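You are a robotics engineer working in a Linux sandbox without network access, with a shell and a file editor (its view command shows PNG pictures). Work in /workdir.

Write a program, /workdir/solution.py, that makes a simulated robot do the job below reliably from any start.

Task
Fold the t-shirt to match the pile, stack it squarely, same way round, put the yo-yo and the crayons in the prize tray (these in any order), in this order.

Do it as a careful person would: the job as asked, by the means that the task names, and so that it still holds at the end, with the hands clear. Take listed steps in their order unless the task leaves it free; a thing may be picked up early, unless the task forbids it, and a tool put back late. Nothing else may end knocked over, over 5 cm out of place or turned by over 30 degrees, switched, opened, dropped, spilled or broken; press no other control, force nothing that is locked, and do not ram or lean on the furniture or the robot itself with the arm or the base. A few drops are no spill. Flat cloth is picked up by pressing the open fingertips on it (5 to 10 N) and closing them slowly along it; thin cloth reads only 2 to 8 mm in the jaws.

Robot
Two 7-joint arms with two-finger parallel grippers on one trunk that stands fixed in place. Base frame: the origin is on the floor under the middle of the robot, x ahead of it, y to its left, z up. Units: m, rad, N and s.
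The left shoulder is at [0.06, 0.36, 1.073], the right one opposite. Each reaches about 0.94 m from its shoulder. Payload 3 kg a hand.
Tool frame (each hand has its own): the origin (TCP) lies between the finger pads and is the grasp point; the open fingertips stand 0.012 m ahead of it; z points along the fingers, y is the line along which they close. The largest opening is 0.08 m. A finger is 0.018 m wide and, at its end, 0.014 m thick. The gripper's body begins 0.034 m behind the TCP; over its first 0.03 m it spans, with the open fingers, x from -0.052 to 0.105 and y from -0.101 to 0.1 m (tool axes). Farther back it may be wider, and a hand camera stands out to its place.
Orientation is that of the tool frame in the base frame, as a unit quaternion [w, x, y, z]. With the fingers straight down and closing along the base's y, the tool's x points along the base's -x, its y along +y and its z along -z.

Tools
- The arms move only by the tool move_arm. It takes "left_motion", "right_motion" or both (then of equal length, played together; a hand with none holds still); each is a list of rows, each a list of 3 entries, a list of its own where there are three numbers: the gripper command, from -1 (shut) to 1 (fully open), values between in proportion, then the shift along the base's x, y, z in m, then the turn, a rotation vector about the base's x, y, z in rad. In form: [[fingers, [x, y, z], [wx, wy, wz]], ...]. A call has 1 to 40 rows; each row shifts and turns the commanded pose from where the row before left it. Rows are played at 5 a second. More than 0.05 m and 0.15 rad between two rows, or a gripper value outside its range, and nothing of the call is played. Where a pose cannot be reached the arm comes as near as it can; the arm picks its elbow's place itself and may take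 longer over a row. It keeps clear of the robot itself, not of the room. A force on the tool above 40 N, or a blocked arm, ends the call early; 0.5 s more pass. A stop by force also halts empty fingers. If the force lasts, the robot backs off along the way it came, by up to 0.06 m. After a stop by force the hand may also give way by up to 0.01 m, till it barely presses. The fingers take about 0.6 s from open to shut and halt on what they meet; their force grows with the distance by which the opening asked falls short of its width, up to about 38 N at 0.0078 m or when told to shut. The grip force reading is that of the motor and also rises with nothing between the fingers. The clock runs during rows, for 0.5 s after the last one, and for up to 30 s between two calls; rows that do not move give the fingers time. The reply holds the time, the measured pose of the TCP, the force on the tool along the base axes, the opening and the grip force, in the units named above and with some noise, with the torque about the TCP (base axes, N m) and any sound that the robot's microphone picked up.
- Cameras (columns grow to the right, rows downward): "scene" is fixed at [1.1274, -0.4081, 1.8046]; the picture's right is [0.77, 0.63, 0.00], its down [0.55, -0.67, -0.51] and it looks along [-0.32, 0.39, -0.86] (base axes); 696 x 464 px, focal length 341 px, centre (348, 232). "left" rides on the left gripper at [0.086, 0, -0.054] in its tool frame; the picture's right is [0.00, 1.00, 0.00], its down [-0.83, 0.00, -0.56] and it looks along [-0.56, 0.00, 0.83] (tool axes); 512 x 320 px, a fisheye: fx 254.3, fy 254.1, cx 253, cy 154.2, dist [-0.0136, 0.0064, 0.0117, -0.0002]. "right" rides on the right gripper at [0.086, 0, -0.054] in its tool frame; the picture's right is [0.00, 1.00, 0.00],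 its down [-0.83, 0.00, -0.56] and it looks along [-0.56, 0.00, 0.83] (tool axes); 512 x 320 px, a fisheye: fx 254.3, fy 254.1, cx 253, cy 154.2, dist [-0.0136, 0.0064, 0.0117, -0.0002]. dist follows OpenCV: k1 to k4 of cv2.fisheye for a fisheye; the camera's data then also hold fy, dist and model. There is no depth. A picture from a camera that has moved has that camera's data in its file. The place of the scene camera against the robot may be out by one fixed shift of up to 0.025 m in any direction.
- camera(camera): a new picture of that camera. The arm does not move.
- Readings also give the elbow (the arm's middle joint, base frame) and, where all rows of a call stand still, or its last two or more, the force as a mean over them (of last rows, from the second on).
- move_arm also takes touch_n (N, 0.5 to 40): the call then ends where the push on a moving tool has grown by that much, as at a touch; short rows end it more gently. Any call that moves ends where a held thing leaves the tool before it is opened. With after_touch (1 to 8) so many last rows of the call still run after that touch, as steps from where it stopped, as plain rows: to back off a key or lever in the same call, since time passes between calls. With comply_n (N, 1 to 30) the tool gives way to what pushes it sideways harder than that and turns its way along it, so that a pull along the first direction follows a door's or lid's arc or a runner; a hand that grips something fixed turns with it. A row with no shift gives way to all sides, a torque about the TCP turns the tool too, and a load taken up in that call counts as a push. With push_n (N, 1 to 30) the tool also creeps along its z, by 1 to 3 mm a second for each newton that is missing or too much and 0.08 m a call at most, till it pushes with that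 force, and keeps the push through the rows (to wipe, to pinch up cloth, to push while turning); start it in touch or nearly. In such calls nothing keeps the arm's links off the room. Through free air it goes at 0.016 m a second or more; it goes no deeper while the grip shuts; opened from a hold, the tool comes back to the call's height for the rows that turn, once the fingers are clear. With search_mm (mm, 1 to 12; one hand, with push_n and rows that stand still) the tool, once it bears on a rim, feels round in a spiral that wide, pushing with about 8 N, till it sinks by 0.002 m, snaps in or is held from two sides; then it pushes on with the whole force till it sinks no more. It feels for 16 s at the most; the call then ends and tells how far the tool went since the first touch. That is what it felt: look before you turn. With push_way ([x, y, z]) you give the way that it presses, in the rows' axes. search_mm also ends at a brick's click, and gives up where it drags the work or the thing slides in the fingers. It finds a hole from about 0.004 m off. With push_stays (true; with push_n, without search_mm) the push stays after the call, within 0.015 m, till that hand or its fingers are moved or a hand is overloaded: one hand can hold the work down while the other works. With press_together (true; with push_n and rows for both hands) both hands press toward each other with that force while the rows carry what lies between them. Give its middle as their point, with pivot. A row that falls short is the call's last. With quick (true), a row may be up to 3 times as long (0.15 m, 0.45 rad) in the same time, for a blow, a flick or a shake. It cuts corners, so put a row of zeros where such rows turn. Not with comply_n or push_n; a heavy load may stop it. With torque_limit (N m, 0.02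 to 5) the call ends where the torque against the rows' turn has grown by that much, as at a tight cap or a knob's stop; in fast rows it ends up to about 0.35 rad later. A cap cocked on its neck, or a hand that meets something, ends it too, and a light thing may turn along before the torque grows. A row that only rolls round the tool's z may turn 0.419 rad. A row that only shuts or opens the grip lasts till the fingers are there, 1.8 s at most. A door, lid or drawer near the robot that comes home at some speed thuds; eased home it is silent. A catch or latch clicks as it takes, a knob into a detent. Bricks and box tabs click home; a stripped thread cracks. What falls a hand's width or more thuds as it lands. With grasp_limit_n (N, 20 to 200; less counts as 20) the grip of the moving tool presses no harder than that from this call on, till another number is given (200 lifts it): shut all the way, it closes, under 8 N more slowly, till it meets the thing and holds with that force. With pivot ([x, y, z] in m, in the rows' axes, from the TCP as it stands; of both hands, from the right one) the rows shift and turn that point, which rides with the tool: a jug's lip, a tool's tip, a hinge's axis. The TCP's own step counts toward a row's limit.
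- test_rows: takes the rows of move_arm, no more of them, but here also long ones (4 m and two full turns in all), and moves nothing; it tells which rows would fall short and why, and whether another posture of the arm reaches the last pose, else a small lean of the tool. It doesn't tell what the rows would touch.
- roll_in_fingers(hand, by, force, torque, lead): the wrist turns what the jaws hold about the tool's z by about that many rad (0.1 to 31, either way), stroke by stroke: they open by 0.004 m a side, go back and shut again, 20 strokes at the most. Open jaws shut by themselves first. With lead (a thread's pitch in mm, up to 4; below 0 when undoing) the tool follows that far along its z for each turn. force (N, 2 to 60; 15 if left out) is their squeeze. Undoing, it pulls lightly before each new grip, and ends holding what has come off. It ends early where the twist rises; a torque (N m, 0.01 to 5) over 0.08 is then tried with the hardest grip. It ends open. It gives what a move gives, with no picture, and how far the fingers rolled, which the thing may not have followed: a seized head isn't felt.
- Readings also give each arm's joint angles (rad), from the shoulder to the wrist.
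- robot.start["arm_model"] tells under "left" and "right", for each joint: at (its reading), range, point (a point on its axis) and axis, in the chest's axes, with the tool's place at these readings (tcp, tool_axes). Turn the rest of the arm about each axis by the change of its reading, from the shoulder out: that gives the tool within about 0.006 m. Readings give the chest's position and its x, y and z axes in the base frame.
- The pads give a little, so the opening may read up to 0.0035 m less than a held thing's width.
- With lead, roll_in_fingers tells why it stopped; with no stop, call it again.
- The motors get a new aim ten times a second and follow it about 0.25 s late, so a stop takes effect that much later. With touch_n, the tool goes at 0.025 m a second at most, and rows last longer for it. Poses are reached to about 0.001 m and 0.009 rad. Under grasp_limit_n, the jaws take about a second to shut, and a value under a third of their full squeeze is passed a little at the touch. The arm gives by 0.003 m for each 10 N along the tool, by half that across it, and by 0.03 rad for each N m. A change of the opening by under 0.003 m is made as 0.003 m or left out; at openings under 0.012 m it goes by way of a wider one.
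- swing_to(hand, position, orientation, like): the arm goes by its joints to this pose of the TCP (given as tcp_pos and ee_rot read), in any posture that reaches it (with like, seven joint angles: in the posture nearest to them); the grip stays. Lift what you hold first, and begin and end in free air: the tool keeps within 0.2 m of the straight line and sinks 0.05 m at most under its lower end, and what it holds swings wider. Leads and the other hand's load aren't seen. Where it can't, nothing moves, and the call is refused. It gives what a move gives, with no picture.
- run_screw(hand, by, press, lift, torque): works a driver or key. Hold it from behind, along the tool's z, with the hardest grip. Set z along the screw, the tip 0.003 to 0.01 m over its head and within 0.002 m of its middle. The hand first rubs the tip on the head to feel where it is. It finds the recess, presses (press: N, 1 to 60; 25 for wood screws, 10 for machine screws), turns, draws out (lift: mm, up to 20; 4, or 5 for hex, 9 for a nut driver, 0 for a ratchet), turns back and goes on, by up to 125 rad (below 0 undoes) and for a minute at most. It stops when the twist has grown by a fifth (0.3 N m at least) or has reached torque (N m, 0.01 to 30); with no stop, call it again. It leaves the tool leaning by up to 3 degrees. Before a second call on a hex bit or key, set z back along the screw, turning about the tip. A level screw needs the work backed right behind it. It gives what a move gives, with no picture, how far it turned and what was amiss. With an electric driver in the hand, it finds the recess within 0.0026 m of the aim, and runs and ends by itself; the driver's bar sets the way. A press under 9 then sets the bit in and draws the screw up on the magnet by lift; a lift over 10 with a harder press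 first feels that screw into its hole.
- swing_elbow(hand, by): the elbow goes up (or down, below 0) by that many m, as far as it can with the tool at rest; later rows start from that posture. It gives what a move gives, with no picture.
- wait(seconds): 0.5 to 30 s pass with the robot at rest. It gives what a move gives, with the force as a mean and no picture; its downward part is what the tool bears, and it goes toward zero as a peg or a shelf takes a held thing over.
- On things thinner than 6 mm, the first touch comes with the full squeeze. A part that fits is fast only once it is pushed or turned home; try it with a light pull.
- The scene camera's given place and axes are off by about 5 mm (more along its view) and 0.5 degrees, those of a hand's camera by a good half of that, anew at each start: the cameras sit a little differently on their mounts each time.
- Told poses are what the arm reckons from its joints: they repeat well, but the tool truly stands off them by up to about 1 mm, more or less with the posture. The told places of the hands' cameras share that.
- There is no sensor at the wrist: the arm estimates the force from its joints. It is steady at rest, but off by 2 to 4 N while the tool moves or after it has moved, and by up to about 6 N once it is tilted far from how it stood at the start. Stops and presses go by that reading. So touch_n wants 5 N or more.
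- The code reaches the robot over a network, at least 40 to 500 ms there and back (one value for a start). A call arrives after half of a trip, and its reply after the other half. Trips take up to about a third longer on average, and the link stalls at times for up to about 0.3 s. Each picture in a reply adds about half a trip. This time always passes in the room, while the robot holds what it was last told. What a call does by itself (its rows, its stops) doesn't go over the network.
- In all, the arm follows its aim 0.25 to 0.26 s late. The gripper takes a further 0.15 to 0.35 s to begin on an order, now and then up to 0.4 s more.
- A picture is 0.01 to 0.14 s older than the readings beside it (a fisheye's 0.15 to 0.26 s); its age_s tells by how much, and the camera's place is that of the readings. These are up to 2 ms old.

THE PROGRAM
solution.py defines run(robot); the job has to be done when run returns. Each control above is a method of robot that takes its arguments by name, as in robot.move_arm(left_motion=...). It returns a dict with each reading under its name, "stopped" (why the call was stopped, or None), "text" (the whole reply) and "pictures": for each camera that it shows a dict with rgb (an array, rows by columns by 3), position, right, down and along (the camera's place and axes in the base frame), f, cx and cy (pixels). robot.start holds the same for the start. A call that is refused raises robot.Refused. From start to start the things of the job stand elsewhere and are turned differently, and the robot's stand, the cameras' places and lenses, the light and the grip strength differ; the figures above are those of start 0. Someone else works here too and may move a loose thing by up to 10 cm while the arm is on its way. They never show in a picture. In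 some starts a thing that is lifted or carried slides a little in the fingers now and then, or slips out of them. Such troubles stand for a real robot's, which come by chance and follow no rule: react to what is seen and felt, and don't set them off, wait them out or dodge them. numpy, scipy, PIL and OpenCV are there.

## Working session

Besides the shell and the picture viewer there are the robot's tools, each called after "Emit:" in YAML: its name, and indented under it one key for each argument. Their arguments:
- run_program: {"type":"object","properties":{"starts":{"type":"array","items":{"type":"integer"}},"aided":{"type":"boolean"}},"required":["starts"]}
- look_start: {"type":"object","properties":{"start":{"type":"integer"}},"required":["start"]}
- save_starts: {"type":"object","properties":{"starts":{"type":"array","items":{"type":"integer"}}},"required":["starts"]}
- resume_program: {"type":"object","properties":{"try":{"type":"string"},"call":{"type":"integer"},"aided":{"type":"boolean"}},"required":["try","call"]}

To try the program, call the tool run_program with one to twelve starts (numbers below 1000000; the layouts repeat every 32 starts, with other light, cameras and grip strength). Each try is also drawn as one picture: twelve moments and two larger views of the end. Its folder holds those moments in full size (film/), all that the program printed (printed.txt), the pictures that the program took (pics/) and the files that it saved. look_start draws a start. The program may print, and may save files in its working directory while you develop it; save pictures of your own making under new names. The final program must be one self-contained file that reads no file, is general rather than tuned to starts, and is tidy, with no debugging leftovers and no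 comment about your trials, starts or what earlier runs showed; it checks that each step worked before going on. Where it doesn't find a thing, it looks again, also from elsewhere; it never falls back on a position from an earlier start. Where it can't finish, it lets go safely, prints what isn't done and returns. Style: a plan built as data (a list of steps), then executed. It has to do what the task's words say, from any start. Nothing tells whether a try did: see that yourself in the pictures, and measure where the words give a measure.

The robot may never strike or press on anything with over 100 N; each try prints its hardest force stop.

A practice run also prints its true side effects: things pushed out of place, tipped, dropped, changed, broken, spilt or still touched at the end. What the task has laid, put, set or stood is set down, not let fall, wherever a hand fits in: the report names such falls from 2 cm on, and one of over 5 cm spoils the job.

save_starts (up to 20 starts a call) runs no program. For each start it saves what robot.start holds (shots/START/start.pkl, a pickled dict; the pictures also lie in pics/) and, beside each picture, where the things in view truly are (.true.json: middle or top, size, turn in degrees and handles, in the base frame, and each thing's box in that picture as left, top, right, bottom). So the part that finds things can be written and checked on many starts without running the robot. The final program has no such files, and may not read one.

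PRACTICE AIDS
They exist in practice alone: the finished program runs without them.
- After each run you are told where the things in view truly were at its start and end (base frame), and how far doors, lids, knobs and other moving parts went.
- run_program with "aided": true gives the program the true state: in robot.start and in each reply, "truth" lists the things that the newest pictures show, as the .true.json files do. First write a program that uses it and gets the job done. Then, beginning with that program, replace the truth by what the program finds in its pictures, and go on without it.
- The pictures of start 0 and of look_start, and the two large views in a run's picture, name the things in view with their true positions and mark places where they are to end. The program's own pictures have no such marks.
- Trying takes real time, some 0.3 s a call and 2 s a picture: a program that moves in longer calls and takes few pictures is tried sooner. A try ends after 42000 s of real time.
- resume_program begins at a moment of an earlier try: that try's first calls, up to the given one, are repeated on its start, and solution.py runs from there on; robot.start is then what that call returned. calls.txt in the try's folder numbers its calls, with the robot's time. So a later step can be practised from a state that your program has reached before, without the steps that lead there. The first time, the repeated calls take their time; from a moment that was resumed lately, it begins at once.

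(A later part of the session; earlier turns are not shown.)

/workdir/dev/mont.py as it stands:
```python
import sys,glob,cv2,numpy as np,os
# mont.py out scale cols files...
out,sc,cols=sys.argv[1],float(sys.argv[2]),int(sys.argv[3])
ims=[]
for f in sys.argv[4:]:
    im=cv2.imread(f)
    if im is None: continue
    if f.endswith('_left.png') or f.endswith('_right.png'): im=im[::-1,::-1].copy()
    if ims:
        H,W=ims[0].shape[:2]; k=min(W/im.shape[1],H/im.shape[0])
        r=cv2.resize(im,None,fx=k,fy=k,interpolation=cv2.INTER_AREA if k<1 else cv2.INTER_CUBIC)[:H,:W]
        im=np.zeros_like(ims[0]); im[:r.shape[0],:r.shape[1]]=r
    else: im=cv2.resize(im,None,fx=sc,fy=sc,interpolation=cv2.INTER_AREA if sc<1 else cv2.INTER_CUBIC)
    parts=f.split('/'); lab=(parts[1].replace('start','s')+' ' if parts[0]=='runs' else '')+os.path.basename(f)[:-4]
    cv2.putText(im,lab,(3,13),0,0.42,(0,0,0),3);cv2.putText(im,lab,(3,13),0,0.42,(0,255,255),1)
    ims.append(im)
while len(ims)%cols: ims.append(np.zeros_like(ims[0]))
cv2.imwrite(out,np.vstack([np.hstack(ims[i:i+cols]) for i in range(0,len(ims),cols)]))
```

```bash
cd /workdir; cat src/g_stack.py src/h_toys.py dev/e9.py dev/stages.py
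```

```text
# ---------------------------------------------------------------- the pile

WAIST_INSET = 0.02
HALF_HANGING = NECK_SIDE[0] - WAIST - PINCH_GAP / 2
FOLD_HOLD = np.array([-0.088, 0.086])
GYRATION = 0.088


class Stacker(Folder):
    def see_pile(self):
        """Looks at the pile from above. The angle of its box is the way from the print to the collar."""
        table, last = self.table, self.table.things['pile']
        picture = self.look(last.centre, 0.4)
        view = picture.from_above(table.z + 0.75 * table.pile_height)
        found = things_in(view, 'cloth', last.outside(GRID) < 0.12)
        if not found:
            raise Trouble('the pile is not in sight')
        pile, letters = Box.around(GRID[found[0]]), lettering(found[0], view)
        table.things['pile'] = pile.facing(bearing(pile.centre - letters.mean(0)) if len(letters) else last.angle)
        log('pile', table.things['pile']); draw(self, picture, None, along_edges(last.corners(), 0.008), 0.75 * table.pile_height, last.centre)  #dbg
        return table.things['pile']

    def measure_pile(self):
        table = self.table
        near_corner = max(table.things['pile'].corners(0.05), key=lambda corner: max(reach_to_spare(hand, corner) for hand in SIDE))
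        table.pile_height = self.feel_height(near_corner, table.z + 0.06) - table.z
        self.home = self.see_pile()
        self.half_width = self.home.size[1] / 2 + 0.002
        self.berth = next(iter(self.berths()), None)
        log('berth', self.berth)  #dbg

    def berths(self, strip=None):
        """Where the pile could stand for both hands to lay the shirt on it, the nearest first. One push gets it there."""
        pile, found = self.table.things['pile'], []
        shifts = 0.02 * np.array(list(product(range(-25, 26), repeat=2)))
        skews, centres = wrap(bearing(shifts) - pile.angle, np.pi / 2), pile.centre + shifts
        for turn in angles_about(0, 0.75):
            outline = centres[:, None] + turned(along_edges(pile.corners(), 0.05) - pile.centre, turn)
            room = self.table.room(outline, ['pile'] if strip else ['pile', *TOYS])
            fits = (np.minimum(room, strip.outside(outline) - 0.005) if strip else room).min(1) > 0.01
            fits &= (np.maximum(np.abs(skews), np.abs(skews - turn)) < 0.45) & (abs(turn) <= 3 * length(shifts))
            fits |= ~shifts.any(1) & (turn == 0)
            holds = [(hand, FOLD_HOLD * [1, side] + [back, 0], reach) for hand, side in SIDE.items()
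                     for back, reach in ((0, LEANING_REACH), (HALF_HANGING + 0.035, RAISED_REACH))]
            spare = np.min([reach_to_spare(hand, centres + turned(point, pile.angle + turn), reach) for hand, point, reach in holds], 0)
            costs = length(shifts) + 0.1 * abs(turn) + 0.1 * shifts.any(1) + 4 * np.maximum(0.04 - spare, 0)
            found += [(costs[i], Box(centres[i], pile.size, pile.angle + turn)) for i in np.flatnonzero(fits & (spare > 0))]
        return [berth for _, berth in sorted(found, key=lambda item: item[0])]

    def push_pile(self, goal, tilts):
        """Pushes the pile along with two fingertips at its side. A tilt keeps the hand off what lies on top."""
        table, pile = self.table, self.table.things['pile']
        shift, turn = goal.centre - pile.centre, wrap(goal.angle - pile.angle)
        face = pile.facing(bearing(shift) - turn / 2)
        skew = wrap(bearing(shift) - turn / 2 - face.angle)
        aside = np.clip(-face.size[0] / 2 * np.tan(skew) - GYRATION ** 2 * turn / length(shift), -0.045, 0.045)

        def pose(hand, tilt, share, off=0.0, up=0.0):
            angle = face.angle + share * turn
            place = pile.centre + share * shift + turned([-face.size[0] / 2 - 0.009 - FINGERTIP * np.sin(tilt) - off, aside], angle)
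            middle = middle_yaw(hand, pile.centre + shift / 2)
            yaw = middle + wrap(face.angle + np.pi * (tilt > 0) - middle) + share * turn
            return np.r_[place, table.z + 0.004 + fingertip_drop(tilt) + up, yaw, tilt * way(angle)]
        stations = [(0, 0.025, 0.08), (0, 0.025), *zip(np.linspace(0, 1, 5)), (1, 0.025), (1, 0.025, 0.08)]
        options = [(hand, np.array([pose(hand, tilt, *station) for station in stations])) for tilt in tilts for hand in sorted(SIDE, key=lambda h: -SIDE[h] * pile.centre[1])]
        hand, path = min(options, key=lambda option: overstretch(option[0], option[1][:, :3], option[1][:, 4:]).max())
        log('push', hand, path[2], path[-3], overstretch(hand, path[:, :3], path[:, 4:]).max())  #dbg
        if self.arms.shortfall({hand: path}) > 0.004:
            raise Trouble('the pile is out of reach')
        self.arms.gap[hand] = WIDE_OPEN
        self.arms.travel({**ASIDE, hand: path[0]}, table.z + 0.16)
        self.arms.move({hand: path[1]}, speed=0.06, ease=2)
        stuck = self.arms.move({hand: path[2:-2]}, speed=0.025, touch_n=18)
        self.arms.move({hand: path[-2:]}, speed=0.1)
        table.things['pile'] = goal
        if stuck:
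            raise Trouble('the pile does not slide')

    def waist_of(self, shirt, angle):
        """The strip's box, and the places to pinch on both sides of it, halfway between collar and hem."""
        box = Box.around(shirt.outline).facing(angle)
        x, y = box.local(shirt.outline).T
        sides = [(np.abs(x + 0.02) < 0.17) & (y * side > 0) for side in SIDE.values()]
        strip = Box.around(shirt.outline, box.angle + np.mean([np.polyfit(x[edge], y[edge], 1)[0] for edge in sides]))
        x, y = strip.local(shirt.outline).T
        waist = (x.max() + np.median(x[(x < 0) & (np.abs(y) < 0.07)])) / 2 - 0.003
        edges = [np.median(y[(np.abs(x - waist) < 0.02) & (y * side > 0)]) - side * WAIST_INSET for side in SIDE.values()]
        log('   strip', strip, waist, edges, 'widths', [np.ptp(y[np.abs(x - k) < 0.01]).round(3) for k in (-0.2, -0.1, 0, 0.1, 0.18)], 'print', strip.local(shirt.letters.mean(0)))  #dbg
        return strip, strip.place([[waist, edge] for edge in edges])

    def plan_stacking(self, places, pile):
        hold = np.array([FOLD_HOLD[0], length(places[0] - places[1]) / 2 + 0.004])
        routes = lay_routes(places, pile.place([hold, hold * [1, -1]]), [descent(HALF_HANGING, HALF_HANGING)] * 2,
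                            -way(pile.angle), layers=4, base=self.table.pile_height + 0.006)
        closing = turned(unit(places[0] - places[1]), np.pi / 2)
        return self.plan_paths([{hand: Grip(closing, route) for hand, route in zip(SIDE, routes)}], 1.4)

    def stack(self, strip, places):
        """Lifts the strip by its waist, so that it folds in half, and lays it on the pile."""
        for berth in self.berths(strip)[:120:20]:
            try:
                paths = self.plan_stacking(places, berth)
                break
            except Trouble:
                continue
        else:
            raise Trouble('the pile is out of reach')
        log('berth', berth)  #dbg
        if length(berth.centre - self.table.things['pile'].centre) > 0:
            self.push_pile(berth, (0, -0.15, -0.3))
            paths = self.plan_stacking(places, self.see_pile())
        self.pinch(paths)
        self.lift_and_lay(paths)
        self.let_go(paths, -0.02 * way(berth.angle))


# ---------------------------------------------------------------- the toys

TOY_FORCE = 20
TRAY_FLOOR = 0.004
CARRY_HEIGHT = 0.042
LIFTED = np.array([0, 0, CARRY_HEIGHT, 0, 0, 0])


class ToyHandler(Stacker):
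    def locate(self, name, picture):
        """Updates a thing's place from a picture that shows the whole of it."""
        view = picture.from_above(self.table.z + 0.7 * HEIGHT[name])
        found = [blob for blob in things_in(view, name, self.table.from_edge > -0.02)[:1] if wholly_seen(blob, view)]
        if found:
            self.table.things[name] = Box.around(GRID[found[0]])
            log('   found', name, self.table.things[name]); draw(self, picture, None, along_edges(self.table.things[name].corners(), 0.008), 0.7 * HEIGHT[name], self.table.things[name].centre, (150, 120))  #dbg
        return bool(found)

    def find(self, name):
        last, extent = self.table.things[name].centre, Box.around(GRID[self.table.top]).facing(0)
        sweep = [(extent.place(extent.size * share), 0.55) for share in product((0.1, -0.2), (0.25, 0, -0.25))]
        for target, height in [(last, 0.32), (last + [0.05, 0], 0.55), *sweep]:
            if self.locate(name, self.look(target, height)):
                if length(self.table.things[name].centre - target) > 0.04 or height > 0.4:
                    self.locate(name, self.look(self.table.things[name].centre, 0.32))
                return self.table.things[name]
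        raise Trouble(f'the {name} is not in sight')

    def grasps(self, name, hand):
        """For each tilt of the hand, the best way to take the toy across its width: (cost, tilt, pose)."""
        toy, found = self.table.things[name], []
        closings = way(np.arange(0, np.pi, np.pi / 12) if name == 'yo-yo' else np.array([toy.angle + np.pi / 2]))
        yaws = np.concatenate([yaws_for(hand, toy.centre, closing) for closing in closings])
        position = at_height(toy.centre, self.table.z + 0.018)
        for tilt in np.arange(-0.8, 0.45, 0.1):
            poses = [np.r_[position, yaw, tilt * way(yaw)] for yaw in yaws if not overstretch(hand, position, tilt * way(yaw))]
            costs = [10 * self.table.clash(pose, WIDE_OPEN, [name]) + 0.004 * abs(pose[3] - middle_yaw(hand, pose)) for pose in poses]
            if poses:
                found.append((min(costs) + 0.03 * abs(tilt), tilt, poses[np.argmin(costs)]))
        return found

    def plan_carry(self, name, places, misfit, floor):
        """The best (cost, hand, pose to take, pose to put) for moving a toy to one of the places, keeping it level.

        misfit(places, corners) rates the places, given the toy's corners about its middle."""
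        toy, plans = self.table.things[name], []
        for hand in SIDE:
            for (cost, tilt, take), twist in product(self.grasps(name, hand), np.arange(-2.4, 2.5, 0.15)):
                yaw = middle_yaw(hand, places.mean(0)) + twist
                put = np.r_[0, 0, take[2] + floor, yaw, tilt * way(yaw)]
                rim = way(np.arange(8) * np.pi / 4) * toy.size[1] / 2 if name == 'yo-yo' else along_edges(toy.corners(), 0.02) - toy.centre
                costs = cost + misfit(places, turned(rim, yaw - take[3])) + 0.002 * abs(yaw - take[3])
                costs += 10 * (overstretch(hand, at_height(places, put[2]), put[4:]) > 0)
                costs += 10 * (np.abs(yaw - middle_yaw(hand, places)) > YAW_PLAY)
                best = np.argsort(costs)[:25]
                if costs[best[0]] < min([1] + [plan[0] for plan in plans]):
                    costs = costs[best] + 10 * self.table.clash(put, toy.size[1] + 0.008, [name], at_height(places[best], 0))
                    plans.append((costs.min(), hand, take, np.r_[places[best[costs.argmin()]], put[2:]]))
        return min(plans, key=lambda plan: plan[0], default=None)

    def way_between(self, name, hand, take, put):
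        """Poses low over the table from one place to another, by way of a point that keeps hand and toy off other things."""
        vias = np.vstack([(take + put)[:2] / 2, GRID[::16, ::16][self.table.from_edge[::16, ::16] > 0.03]])
        costs, poses = 0.01 * (length(vias - take[:2]) + length(vias - put[:2])), []
        for share in np.linspace(0, 1, 13):
            pose = take + share * (put - take) + LIFTED
            shifts = at_height((vias - vias[0]) * (1 - abs(2 * share - 1)), 0)
            places = pose[:3] + shifts
            costs += self.table.clash(pose, WIDE_OPEN, [name], shifts - [0, 0, 0.01]) + 3 * overstretch(hand, places, pose[4:])
            for cloth in {'pile', 'shirt'} & set(self.table.things):
                costs += np.maximum(0.055 - self.table.things[cloth].outside(places[:, :2]), 0)
            poses.append(pose + np.pad(shifts, ((0, 0), (0, 3))))
        return np.array(poses)[:, costs.argmin()]

    def carry(self, name, hand, take, put):
        arms, toy = self.arms, self.table.things[name]
        log('carry', name, hand, take, put)  #dbg
        arms.gap[hand] = WIDE_OPEN
        arms.travel({**ASIDE, hand: shifted(hand, take, -0.06 * tool_axes(take)[:, 2])}, self.table.z + 0.14)
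        arms.move({hand: take}, speed=0.02, touch_n=10)
        view = arms.picture(hand).from_above(take[2])
        between = view['seen'] & (length(GRID - take[:2]) < 0.02)
        log('   between', between.sum(), view['table'][between].sum())  #dbg
        if length((arms.pose(hand) - take)[:3]) > 0.006 or (view['table'] & between).sum() > 0.6 * between.sum():
            raise Trouble(f'the {name} is not between the fingers')
        arms.jaws([hand], 0, grasp_limit_n=TOY_FORCE)
        if abs(arms.width(hand) - toy.size[1]) > 0.015:
            raise Trouble(f'the {name} is not in the jaws')
        arms.move({hand: self.way_between(name, hand, take, put)}, speed=0.15, ease=2)
        arms.move({hand: put - [0, 0, 0.001, 0, 0, 0]}, speed=0.012, touch_n=7)
        if arms.pose(hand)[2] > put[2] + 0.012:
            arms.move({hand: self.way_between(name, hand, put, take)}, speed=0.15, ease=2)
            raise Trouble(f'something is in the way of the {name}')
        arms.jaws([hand], arms.width(hand) + 0.01)
        arms.move({hand: shifted(hand, arms.pose(hand), [0, 0, 0.06])}, speed=0.1)
        self.table.things[name] = Box(put[:2], toy.size, toy.angle + put[3] - take[3])

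    def put_in_tray(self, name):
        """Where no hand reaches both the toy and the tray, the toy is passed on by way of the table."""
        others = [self.table.things[other] for other in TOYS if other != name]
        for _ in range(4):
            tray, toy = self.find('tray'), self.find(name)
            if tray.outside(toy.centre) < -0.02:
                return
            first = all(tray.outside(other.centre) > 0 for other in others)

            def in_tray(spots, rim):
                outline = spots[:, None] + rim
                margin = np.min([-tray.outside(outline) - 0.003] + [other.outside(outline) for other in others], (0, 2))
                left_free = np.abs(tray.local(outline)[..., 0]).min(1) if first else 0.015
                return 10 * np.maximum(0.006 - margin, 0) + np.maximum(0.015 - margin, 0) + 3 * np.maximum(0.015 - left_free, 0)

            def on_table(spots, rim):
                spare = np.min([reach_to_spare(hand, spots, UPRIGHT_REACH) for hand in SIDE], 0)
                return 3 * np.maximum(0.13 - self.table.room(spots, [name]), 0) + 3 * np.maximum(0.03 - spare, 0) + 0.02 * length(spots - tray.centre)
            plan = self.plan_carry(name, GRID[::2, ::2][tray.outside(GRID[::2, ::2]) < -0.02], in_tray, TRAY_FLOOR)
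            nearest = max(SIDE, key=lambda hand: reach_to_spare(hand, tray.centre))
            if (not plan or plan[0] > 0.06) and reach_to_spare(nearest, toy.centre, UPRIGHT_REACH) < 0:
                plan = self.plan_carry(name, GRID[::8, ::8][self.table.from_edge[::8, ::8] > 0.1], on_table, 0)
            log('plan', plan)  #dbg
            if not plan:
                raise Trouble(f'the {name} is out of reach')
            self.carry(name, *plan[1:])
        raise Trouble(f'the {name} is not in the tray')

    def back_off(self):
        """Sets down what the hands hold and takes them away."""
        arms = self.arms
        for hand in SIDE:
            if not arms.gap[hand] and arms.width(hand) > 0.025:
                arms.touch_down(hand, arms.pose(hand)[2] - self.table.z - 0.015)
        holding = [hand for hand in SIDE if not arms.gap[hand] and arms.pose(hand)[2] > self.table.z + 0.1]
        if holding:
            arms.move({hand: shifted(hand, arms.pose(hand), [0, 0, self.table.z + 0.09 - arms.pose(hand)[2]]) for hand in holding}, speed=0.12)
        if shut := [hand for hand in SIDE if not arms.gap[hand]]:
            self.let_go(shut)

    def clear_work_area(self):
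        """Moves aside any toy that lies where the shirt is to be spread."""
        _, neck, angle = self.lay_site(('right', 'left'), self.fold_line(-1), self.table.things['pile'].centre, TOYS)
        area, heap = Box.around(neck + turned(PATTERN, angle), angle), self.table.things['shirt']
        places = GRID[::8, ::8][self.table.from_edge[::8, ::8] > 0.05]
        places = places[np.min([box.outside(places) for box in (heap, self.berth or heap)], 0) > 0.085]
        for name in TOYS:
            toy = self.table.things[name]
            if area.outside(toy.corners()).min() < 0.04:
                toy = self.find(name)

                def misfit(spots, rim):
                    outline = spots[:, None] + rim
                    return (np.maximum(0.11 - area.outside(outline).min(1), 0) + 0.03 * length(spots - toy.centre)
                            + 3 * np.maximum(0.035 - self.table.room(outline, [name]).min(1), 0))
                plan = self.plan_carry(name, places, misfit, 0)
                log('park', name, area, plan)  #dbg
                if plan:
                    self.carry(name, *plan[1:])


def run(robot):
    try: main(robot)
    except Trouble as e: print('trouble', e); log('trouble', e)
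def retry(w, f, n=3):
    for i in range(n):
        try: return f()
        except Trouble as e:
            log('trouble', e); w.back_off()
            if i == n - 1: raise
HIGH = {'line': [(0, 0, 0), (0.015, 0.06, 0.3), (0.08, 0.145, 0.7), (0.2, 0.18, 1), (0.1, 0.1, 1), (0, 0.022, 1)],
        'stair': [(0, 0, 0), (0.015, 0.06, 0.3), (0.08, 0.145, 0.7), (0.19, 0.178, 1), (0.125, 0.138, 1), (0.095, 0.072, 1), (0, 0.022, 1)],
        'arc': [(0, 0, 0), (0.015, 0.06, 0.3), (0.08, 0.145, 0.7), (0.175, 0.178, 1), (0.115, 0.135, 1), (0.055, 0.07, 1), (0, 0.022, 1)]}
LOW = {'flat': [(0, 0, 0), (0.01, 0.05, 0.4), (0.05, 0.083, 0.8), (0.11, 0.085, 1), (0, 0.022, 1)],
       'high': [(0, 0, 0), (0.015, 0.06, 0.4), (0.06, 0.11, 0.8), (0.13, 0.115, 1), (0, 0.022, 1)]}
STARTS = {24: ('line', 'flat', .004, 1), 32: ('line', 'high', .01, 1), 9: ('line', 'flat', .01, -1), 19: ('line', 'high', .004, -1),
          25: ('stair', 'flat', .004, 1), 56: ('stair', 'high', .01, 1), 22: ('stair', 'flat', .01, -1), 50: ('stair', 'high', .004, 1),
          30: ('arc', 'flat', .004, 1), 17: ('arc', 'high', .01, 1), 20: ('arc', 'flat', .01, 1), 49: ('arc', 'high', .004, -1)}
def main(robot):
    if os.getcwd().endswith('start88'): Worker.pinch = lambda *a: sys.exit()
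    st = int(os.getcwd().split('start')[-1]); high, low, stretch, order = STARTS.get(st, STARTS[24])
    w = ToyHandler(robot); w.high_tuck, w.low_tuck, w.stretch = np.array(HIGH[high]), np.array(LOW[low]), stretch
    w.survey(); w.feel_table(); w.measure_pile()
    retry(w, w.clear_work_area, 4)
    see = w.see_shirt
    def see2():
        s = see()
        if time.time() - w.arms.t0 > 3900: raise Trouble('budget')
        return s
    w.see_shirt = see2
    s = retry(w, w.lay_flat, 2)
    first = order * min((1, -1), key=lambda side: s.flatness(SLEEVE * [1, side], 0.1))
    for side in (first, -first):
        w.fold_under(s, side); guess = (s.neck, s.angle); old = Shirt.guesses; Shirt.guesses = lambda self: [guess]
        s = w.shirt_in(w.look(s.place([WAIST, 0]), 0.45)); Shirt.guesses = old
    w.stack(*w.waist_of(s, s.angle))
    def show():
        p = w.table.things['pile']; draw(w, w.look(p.centre, 0.3), None, along_edges(p.corners(), 0.008), w.table.pile_height + 0.008, p.centre, (180, 144)); log('final', p); snap(w)
    show()
    if w.table.things['pile'] is not w.home: w.push_pile(w.home, (0.5,)); show()
import subprocess,re,sys
# stages.py batch scale starts... : pictures before each fold_under, the strip, the result
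b,sc=sys.argv[1:3]; fs=[]
for s in sys.argv[3:]:
    d='runs/%s_start%s'%(b,s); last=None; n=[]
    for l in open(d+'/log.txt'):
        m=re.search(r' p(\d{3})_',l)
        if m: last=m.group(1)
        if l.startswith(('fold_under','   strip','final')): n.append(last)
    fs+=[d+'/o%s.png'%k for k in (n+['005']*4)[:4]]
subprocess.run(['python3','dev/mont.py','tmp/m.png',sc,'4']+fs)
```

```bash
cd /workdir; python3 dev/stages.py 022 1.3 56 50 20 25; ls runs/022_start56; ls runs/022_start56/film runs/022_start56/pics | head -60; cat tmp/all.txt | cut -c1-150 | head -120
```

```text
calls.txt
film
film.png
log.txt
o005.png
o006.png
o008.png
o010.png
o012.png
o014.png
o016.png
o018.png
o019.png
o021.png
o023.png
p001_left.pkl
p001_left.png
p002_right.pkl
p002_right.png
p003_left.pkl
p003_left.png
p004_right.pkl
p004_right.png
p005_right.pkl
p005_right.png
p006_left.pkl
p006_left.png
p007_left.pkl
p007_left.png
p008_left.pkl
p008_left.png
p010_left.pkl
p010_left.png
p012_right.pkl
p012_right.png
p014_left.pkl
p014_left.png
p016_left.pkl
p016_left.png
p018_left.pkl
p018_left.png
p019_right.pkl
p019_right.png
p021_right.pkl
p021_right.png
p023_right.pkl
p023_right.png
pics
printed.txt
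s009.png
s011.png
s013.png
s015.png
s017.png
s020.png
s022.png
s024.png
solution.py
runs/022_start56/film:
00_0s.png
01_21s.png
02_48s.png
03_69s.png
04_89s.png
05_113s.png
06_133s.png
07_155s.png
08_176s.png
09_216s.png
10_252s.png
11_270s.png

runs/022_start56/pics:
000_left.json
000_left.png
000_right.json
000_right.png
000_scene.json
000_scene.png
002_left.json
002_left.png
003_right.json
003_right.png
006_left.json
006_left.png
008_right.json
008_right.png
019_right.json
019_right.png
022_left.json
022_left.png
026_left.json
026_left.png
036_left.json
036_left.png
045_scene.json
045_scene.png
049_left.json
049_left.png
058_scene.json
058_scene.png
064_right.json
064_right.png
073_scene.json
073_scene.png
079_left.json
079_left.png
087_scene.json
087_scene.png
093_left.json
093_left.png
100_scene.json
100_scene.png
105_left.json
105_left.png
115_right.json
115_right.png
122_scene.json
0 11s sim170 diag flat side strip toys0 off[-0.119  0.491] trouble the pile is out of reach
1 22s sim317 cr17 yr17 one diag flat side strip turned toys0 off[0.017 0.004] 
2 20s sim298 cr17 yr17 diag flat side strip turned toys0 off[0.017 0.004] 
3 19s sim295 cr17 yr17 diag flat side strip turned toys0 off[0.017 0.004] 
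4 15s sim253 yl17 diag flat side strip turned toys0 off[0.016 0.004] 
5 8s sim20  toys0 off[0.126 0.662] trouble not found: pile
6 14s sim186 yl17 diag flat side strip toys0 off[-0.054  0.529] trouble the pile is out of reach
7 15s sim212 yl17 diag flat side strip turned toys0 off[0.017 0.004] 
8 21s sim284 cl17 yr17 diag flat side strip turned toys0 off[0.017 0.004] 
9 14s sim212 yl17 diag flat side strip turned toys0 off[0.016 0.004] 
10 20s sim237 cl17 yl17 diag flat side strip turned toys0 off[0.017 0.005] 
11 35s sim291 cl17 yr17 diag flat side strip turned toys0 off[0.018 0.003] 
12 35s sim327 cl17 yr17 one!crayons diag flat side strip turned toys0 off[0.017 0.005] 
13 18s sim273 cl17 yl17 diag flat side strip turned toys0 off[0.017 0.003] 
14 36s sim265 cl17 yl17 diag flat side strip turned toys0 off[0.017 0.005] 
15 31s sim214 yl17 diag flat side strip turned toys0 off[0.017 0.005] 
16 24s sim297 cr17 yr17 diag flat!leaf side!leaf strip turned toys0 off[0.017 0.003] 
17 20s sim272 cl17 yl17 diag flat side strip turned toys0 off[0.017 0.004] 
18 18s sim213 yl17 diag flat side strip turned toys0 off[0.017 0.003] 
19 23s sim277 cl17 yr17 diag flat side strip turned toys0 off[0.017 0.004] 
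20 16s sim281 cl17 yr17 diag flat side strip turned toys0 off[0.017 0.004] 
21 13s sim262 yr17 diag flat side strip turned toys0 off[0.016 0.003] 
22 16s sim275 cl17 yr17 diag flat side strip turned toys0 off[0.017 0.004] 
23 11s sim211 yl17 diag flat side strip turned toys0 off[0.018 0.005] 
24 14s sim256 yl17 diag flat side strip turned toys0 off[0.017 0.004] 
25 15s sim275 cl17 yr17 diag flat side strip turned toys0 off[0.017 0.003] 
26 18s sim319 cl17 yr17 one diag flat side strip turned toys0 off[0.017 0.004] 
27 14s sim280 cl17 yr17 diag flat side strip turned toys0 off[0.017 0.004] 
28 11s sim216 yl17 diag flat side strip turned toys0 off[0.018 0.003] 
29 11s sim212 yl17 diag flat side strip turned toys0 off[0.017 0.002] 
30 12s sim246 yl17 diag flat side strip turned toys0 off[0.017 0.004] 
31 15s sim285 cl17 yr17 diag!yo-yo flat side strip turned toys0 off[0.017 0.004] 
32 11s sim214 yl17 diag flat side strip turned toys0 off[0.017 0.003] 
33 13s sim233 cl17 yl17 diag flat side strip turned toys0 off[0.017 0.005] 
34 10s sim190 yr17 diag flat side strip toys0 off[0.116 0.709] trouble the pile is out of reach
35 15s sim300 cr17 yr17 diag flat side strip turned toys0 off[0.017 0.004] 
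36 11s sim216 yl17 diag flat side strip turned toys0 off[0.017 0.004] 
37 15s sim293 cl17 yr17 diag flat side strip turned toys0 off[0.017 0.003] 
38 14s sim267 cl17 yl17 diag flat side strip turned toys0 off[0.017 0.003] 
39 11s sim213 yl17 diag flat side strip turned toys0 off[0.017 0.004] 
40 13s sim211 cr17 yr17 diag flat side strip toys0 off[0.073 0.625] trouble the pile is out of reach
41 17s sim295 cr17 yr17 diag flat side strip turned toys0 off[0.017 0.003] 
42 11s sim208 yl17 diag flat side strip turned toys0 off[0.017 0.004] 
43 14s sim211 cl17 yr17 diag flat side strip toys0 off[-0.074  0.473] trouble the pile is out of reach
44 15s sim285 cl17 yr17 diag flat side strip turned toys0 off[0.017 0.004] 
45 14s sim276 cl17 yl17 diag flat side strip turned toys0 off[0.017 0.004] 
46 18s sim232 yl17 diag flat flat flat!yo-yo+crayons+edge toys0 off[0.194 0.632] trouble the cloth is out of reach
47 15s sim275 cl17 yr17 diag flat side strip turned toys0 off[0.017 0.004] 
48 19s sim296 cr17 yr17 diag!yo-yo flat!leaf side!leaf strip turned toys0 off[0.017 0.003] 
49 15s sim286 cl17 yr17 diag flat side strip turned toys0 off[0.017 0.005] 
50 13s sim248 yl17 diag flat side strip turned toys0 off[0.017 0.004] 
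51 14s sim273 cl17 yr17 diag flat side strip turned toys0 off[0.017 0.003] 
52 13s sim269 cl17 yl17 diag flat side strip turned toys0 off[0.017 0.005] 
53 15s sim271 cl17 yl17 diag flat side strip turned toys0 off[0.017 0.003] 
54 15s sim274 cl17 yr17 diag flat side strip turned toys0 off[0.017 0.004] 
55 14s sim208 yl17 diag flat flat one!edge toys0 off[-0.447 -0.059] trouble the shirt is not in sight
56 13s sim256 yl17 diag flat side strip turned toys0 off[0.017 0.004] 
57 10s sim213 yl17 diag flat side strip turned toys0 off[0.017 0.004] 
58 19s sim322 cr17 yr17 one diag flat side strip turned toys0 off[0.017 0.003] 
59 17s sim240 cl17 yr17 one diag flat side strip toys0 off[0.057 0.493] trouble the pile is out of reach
60 12s sim250 yl17 diag flat side strip turned toys0 off[0.017 0.004] 
61 11s sim214 yl17 diag flat side strip turned toys0 off[0.017 0.002] 
62 12s sim214 yl17 diag flat side strip turned toys0 off[0.017 0.004] 
63 15s sim282 cl17 yr17 diag flat side strip turned toys0 off[0.017 0.004] 
64 15s sim274 cl17 yr17 diag flat side strip turned toys0 off[0.017 0.004] 
65 17s sim317 cr17 yr17 one diag flat side strip turned toys0 off[0.017 0.004] 
66 10s sim193 yr17 diag flat side strip toys0 off[0.072 0.663] trouble the pile is out of reach
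67 15s sim298 cr17 yr17 diag flat side strip turned toys0 off[0.017 0.004] 
68 12s sim256 yl17 diag flat side strip turned toys0 off[0.017 0.004] 
69 19s sim270 cl17 yl17 diag!leaf+edge flat!leaf flat!leaf flat!leaf flat!leaf toys0 off[0.195 0.696] trouble the cloth is out of reach
70 14s sim274 cl17 yl17 diag flat side strip turned toys0 off[0.017 0.003] 
71 11s sim212 yl17 diag flat side strip turned toys0 off[0.017 0.005] 
72 16s sim240 cr17 yr17 one diag flat side strip toys0 off[-0.114  0.606] trouble the pile is out of reach
73 17s sim295 cr17 yr17 diag flat side strip turned toys0 off[0.017 0.004] 
74 11s sim212 yl17 diag flat side strip turned toys0 off[0.017 0.004] 
75 16s sim283 cl17 yr17 diag!yo-yo flat side strip turned toys0 off[0.017 0.004] 
76 15s sim274 cl17 yl17 diag flat side strip turned toys0 off[0.017 0.004] 
77 11s sim244 yl17 diag flat side strip turned toys0 off[0.016 0.004] 
78 15s sim266 cl17 yl17 diag flat side strip turned toys0 off[0.017 0.004] 
79 15s sim281 cl17 yr17 diag flat side strip turned toys0 off[0.017 0.005] 
80 11s sim212 yl17 diag flat side strip turned toys0 off[0.017 0.004] 
81 15s sim270 cl17 yl17 diag flat side strip turned toys0 off[0.017 0.004] 
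82 11s sim211 yl17 diag flat side strip turned toys0 off[0.017 0.004] 
83 15s sim279 cl17 yl17 diag flat side strip turned toys0 off[0.017 0.004] 
84 12s sim267 cl17 yl17 diag flat side strip turned toys0 off[0.017 0.004] 
85 14s sim272 cl17 yl17 diag flat side strip turned toys0 off[0.017 0.004] 
86 16s sim292 cl17 yr17 diag flat side strip turned toys0 off[0.017 0.004] 
87 13s sim275 cl17 yl17 diag flat side strip turned toys0 off[0.017 0.003] 
89 10s sim213 yl17 diag flat side strip turned toys0 off[0.017 0.004] 
90 18s sim320 cl17 yr17 one diag flat side strip turned toys0 off[0.017 0.003] 
91 17s sim240 cl17 yr17 one diag flat side strip toys0 off[0.058 0.492] trouble the pile is out of reach
92 11s sim251 yl17 diag flat side strip turned toys0 off[0.016 0.004] 
93 11s sim213 yl17 diag flat side strip turned toys0 off[0.017 0.004] 
94 11s sim213 yl17 diag flat side strip turned toys0 off[0.017 0.004] 
95 14s sim296 cl17 yr17 diag flat side strip turned toys0 off[0.018 0.002] 
96 8s sim170 diag flat side strip toys0 off[-0.156  0.487] trouble the pile is out of reach
97 6s sim103 one!pile+edge one toys0 off[0.152 0.396] trouble the cloth is out of reach
98 9s sim191 yr17 diag flat side strip toys0 off[0.089 0.617] trouble the pile is out of reach
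99 15s sim289 cl17 yr17 diag flat side strip turned toys0 off[0.017 0.004] 
100 11s sim251 yl17 diag flat side strip turned toys0 off[0.016 0.004] 
101 12s sim98 cl17 yl17 toys0 off[-0.024  0.658] trouble the cloth is out of reach
102 14s sim267 cl17 yl17 diag flat side strip turned toys0 off[0.017 0.004] 
103 11s sim212 yl17 diag flat side strip turned toys0 off[0.017 0.004] 
104 13s sim284 cl17 yl17 diag flat side strip turned toys0 off[0.017 0.004] 
105 13s sim237 cl17 yl17 diag flat side strip turned toys0 off[0.016 0.004] 
106 13s sim237 cl17 yl17 diag flat side strip turned toys0 off[0.017 0.005] 
107 14s sim212 cl17 yr17 diag!crayons flat!crayons side!crayons strip!crayons toys0 off[0.061 0.558] trouble the pile is out of reach
108 13s sim284 cl17 yr17 diag flat side strip turned toys0 off[0.017 0.004] 
109 13s sim277 cl17 yl17 diag flat side strip turned toys0 off[0.017 0.003] 
```

View /workdir/tmp/m.png

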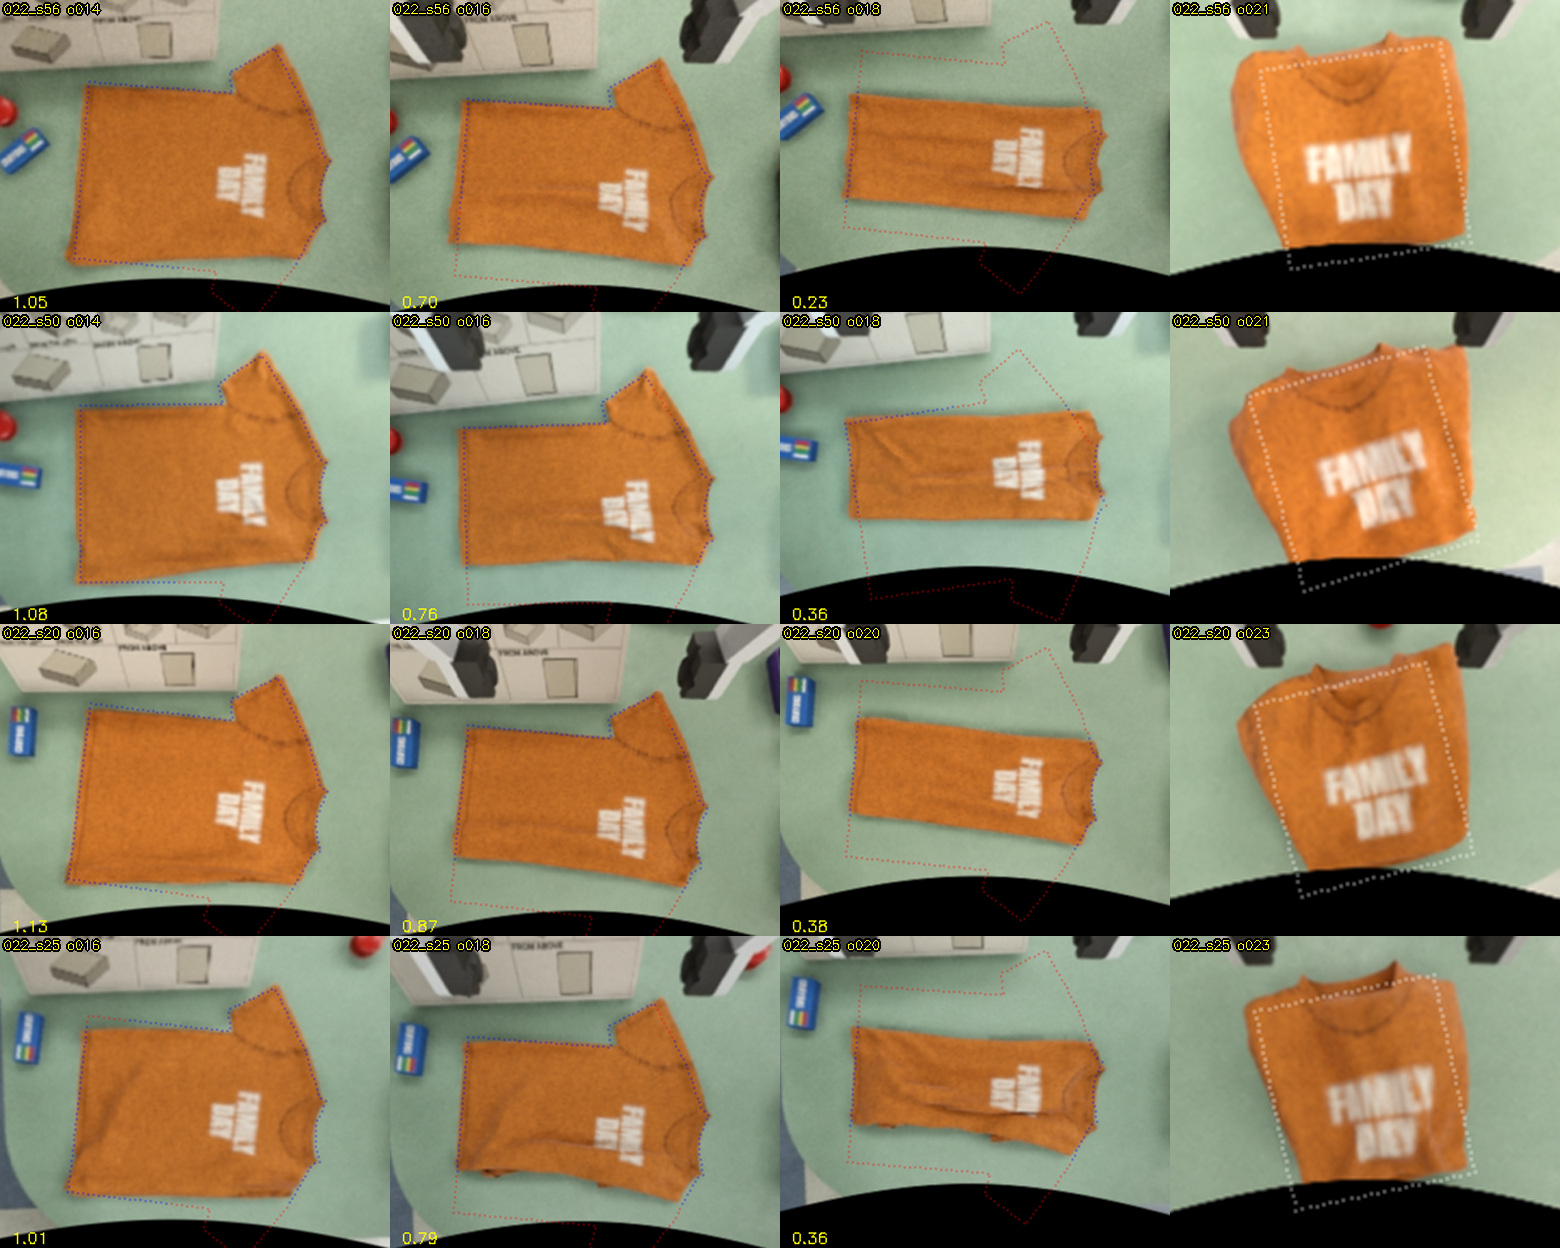

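```bash
cd /workdir; python3 - <<'E'
import cv2,numpy as np
ims=[]
for s,n in ((56,20),(50,20),(20,22),(25,22)):
    im=cv2.imread(f'runs/022_start{s}/s{n:03d}.png'); 
    h=cv2.cvtColor(im,cv2.COLOR_BGR2HSV); m=(h[...,0]>7)&(h[...,0]<18)&(h[...,1]>170)
    ys,xs=np.nonzero(m); cx,cy=np.median(xs),np.median(ys)
    ims.append(cv2.resize(cv2.getRectSubPix(im,(180,160),(cx,cy)),None,fx=4,fy=4,interpolation=cv2.INTER_CUBIC))
cv2.imwrite('tmp/m.png',np.vstack([np.hstack(ims[:2]),np.hstack(ims[2:])]))
E
```

```text
(no output)
```

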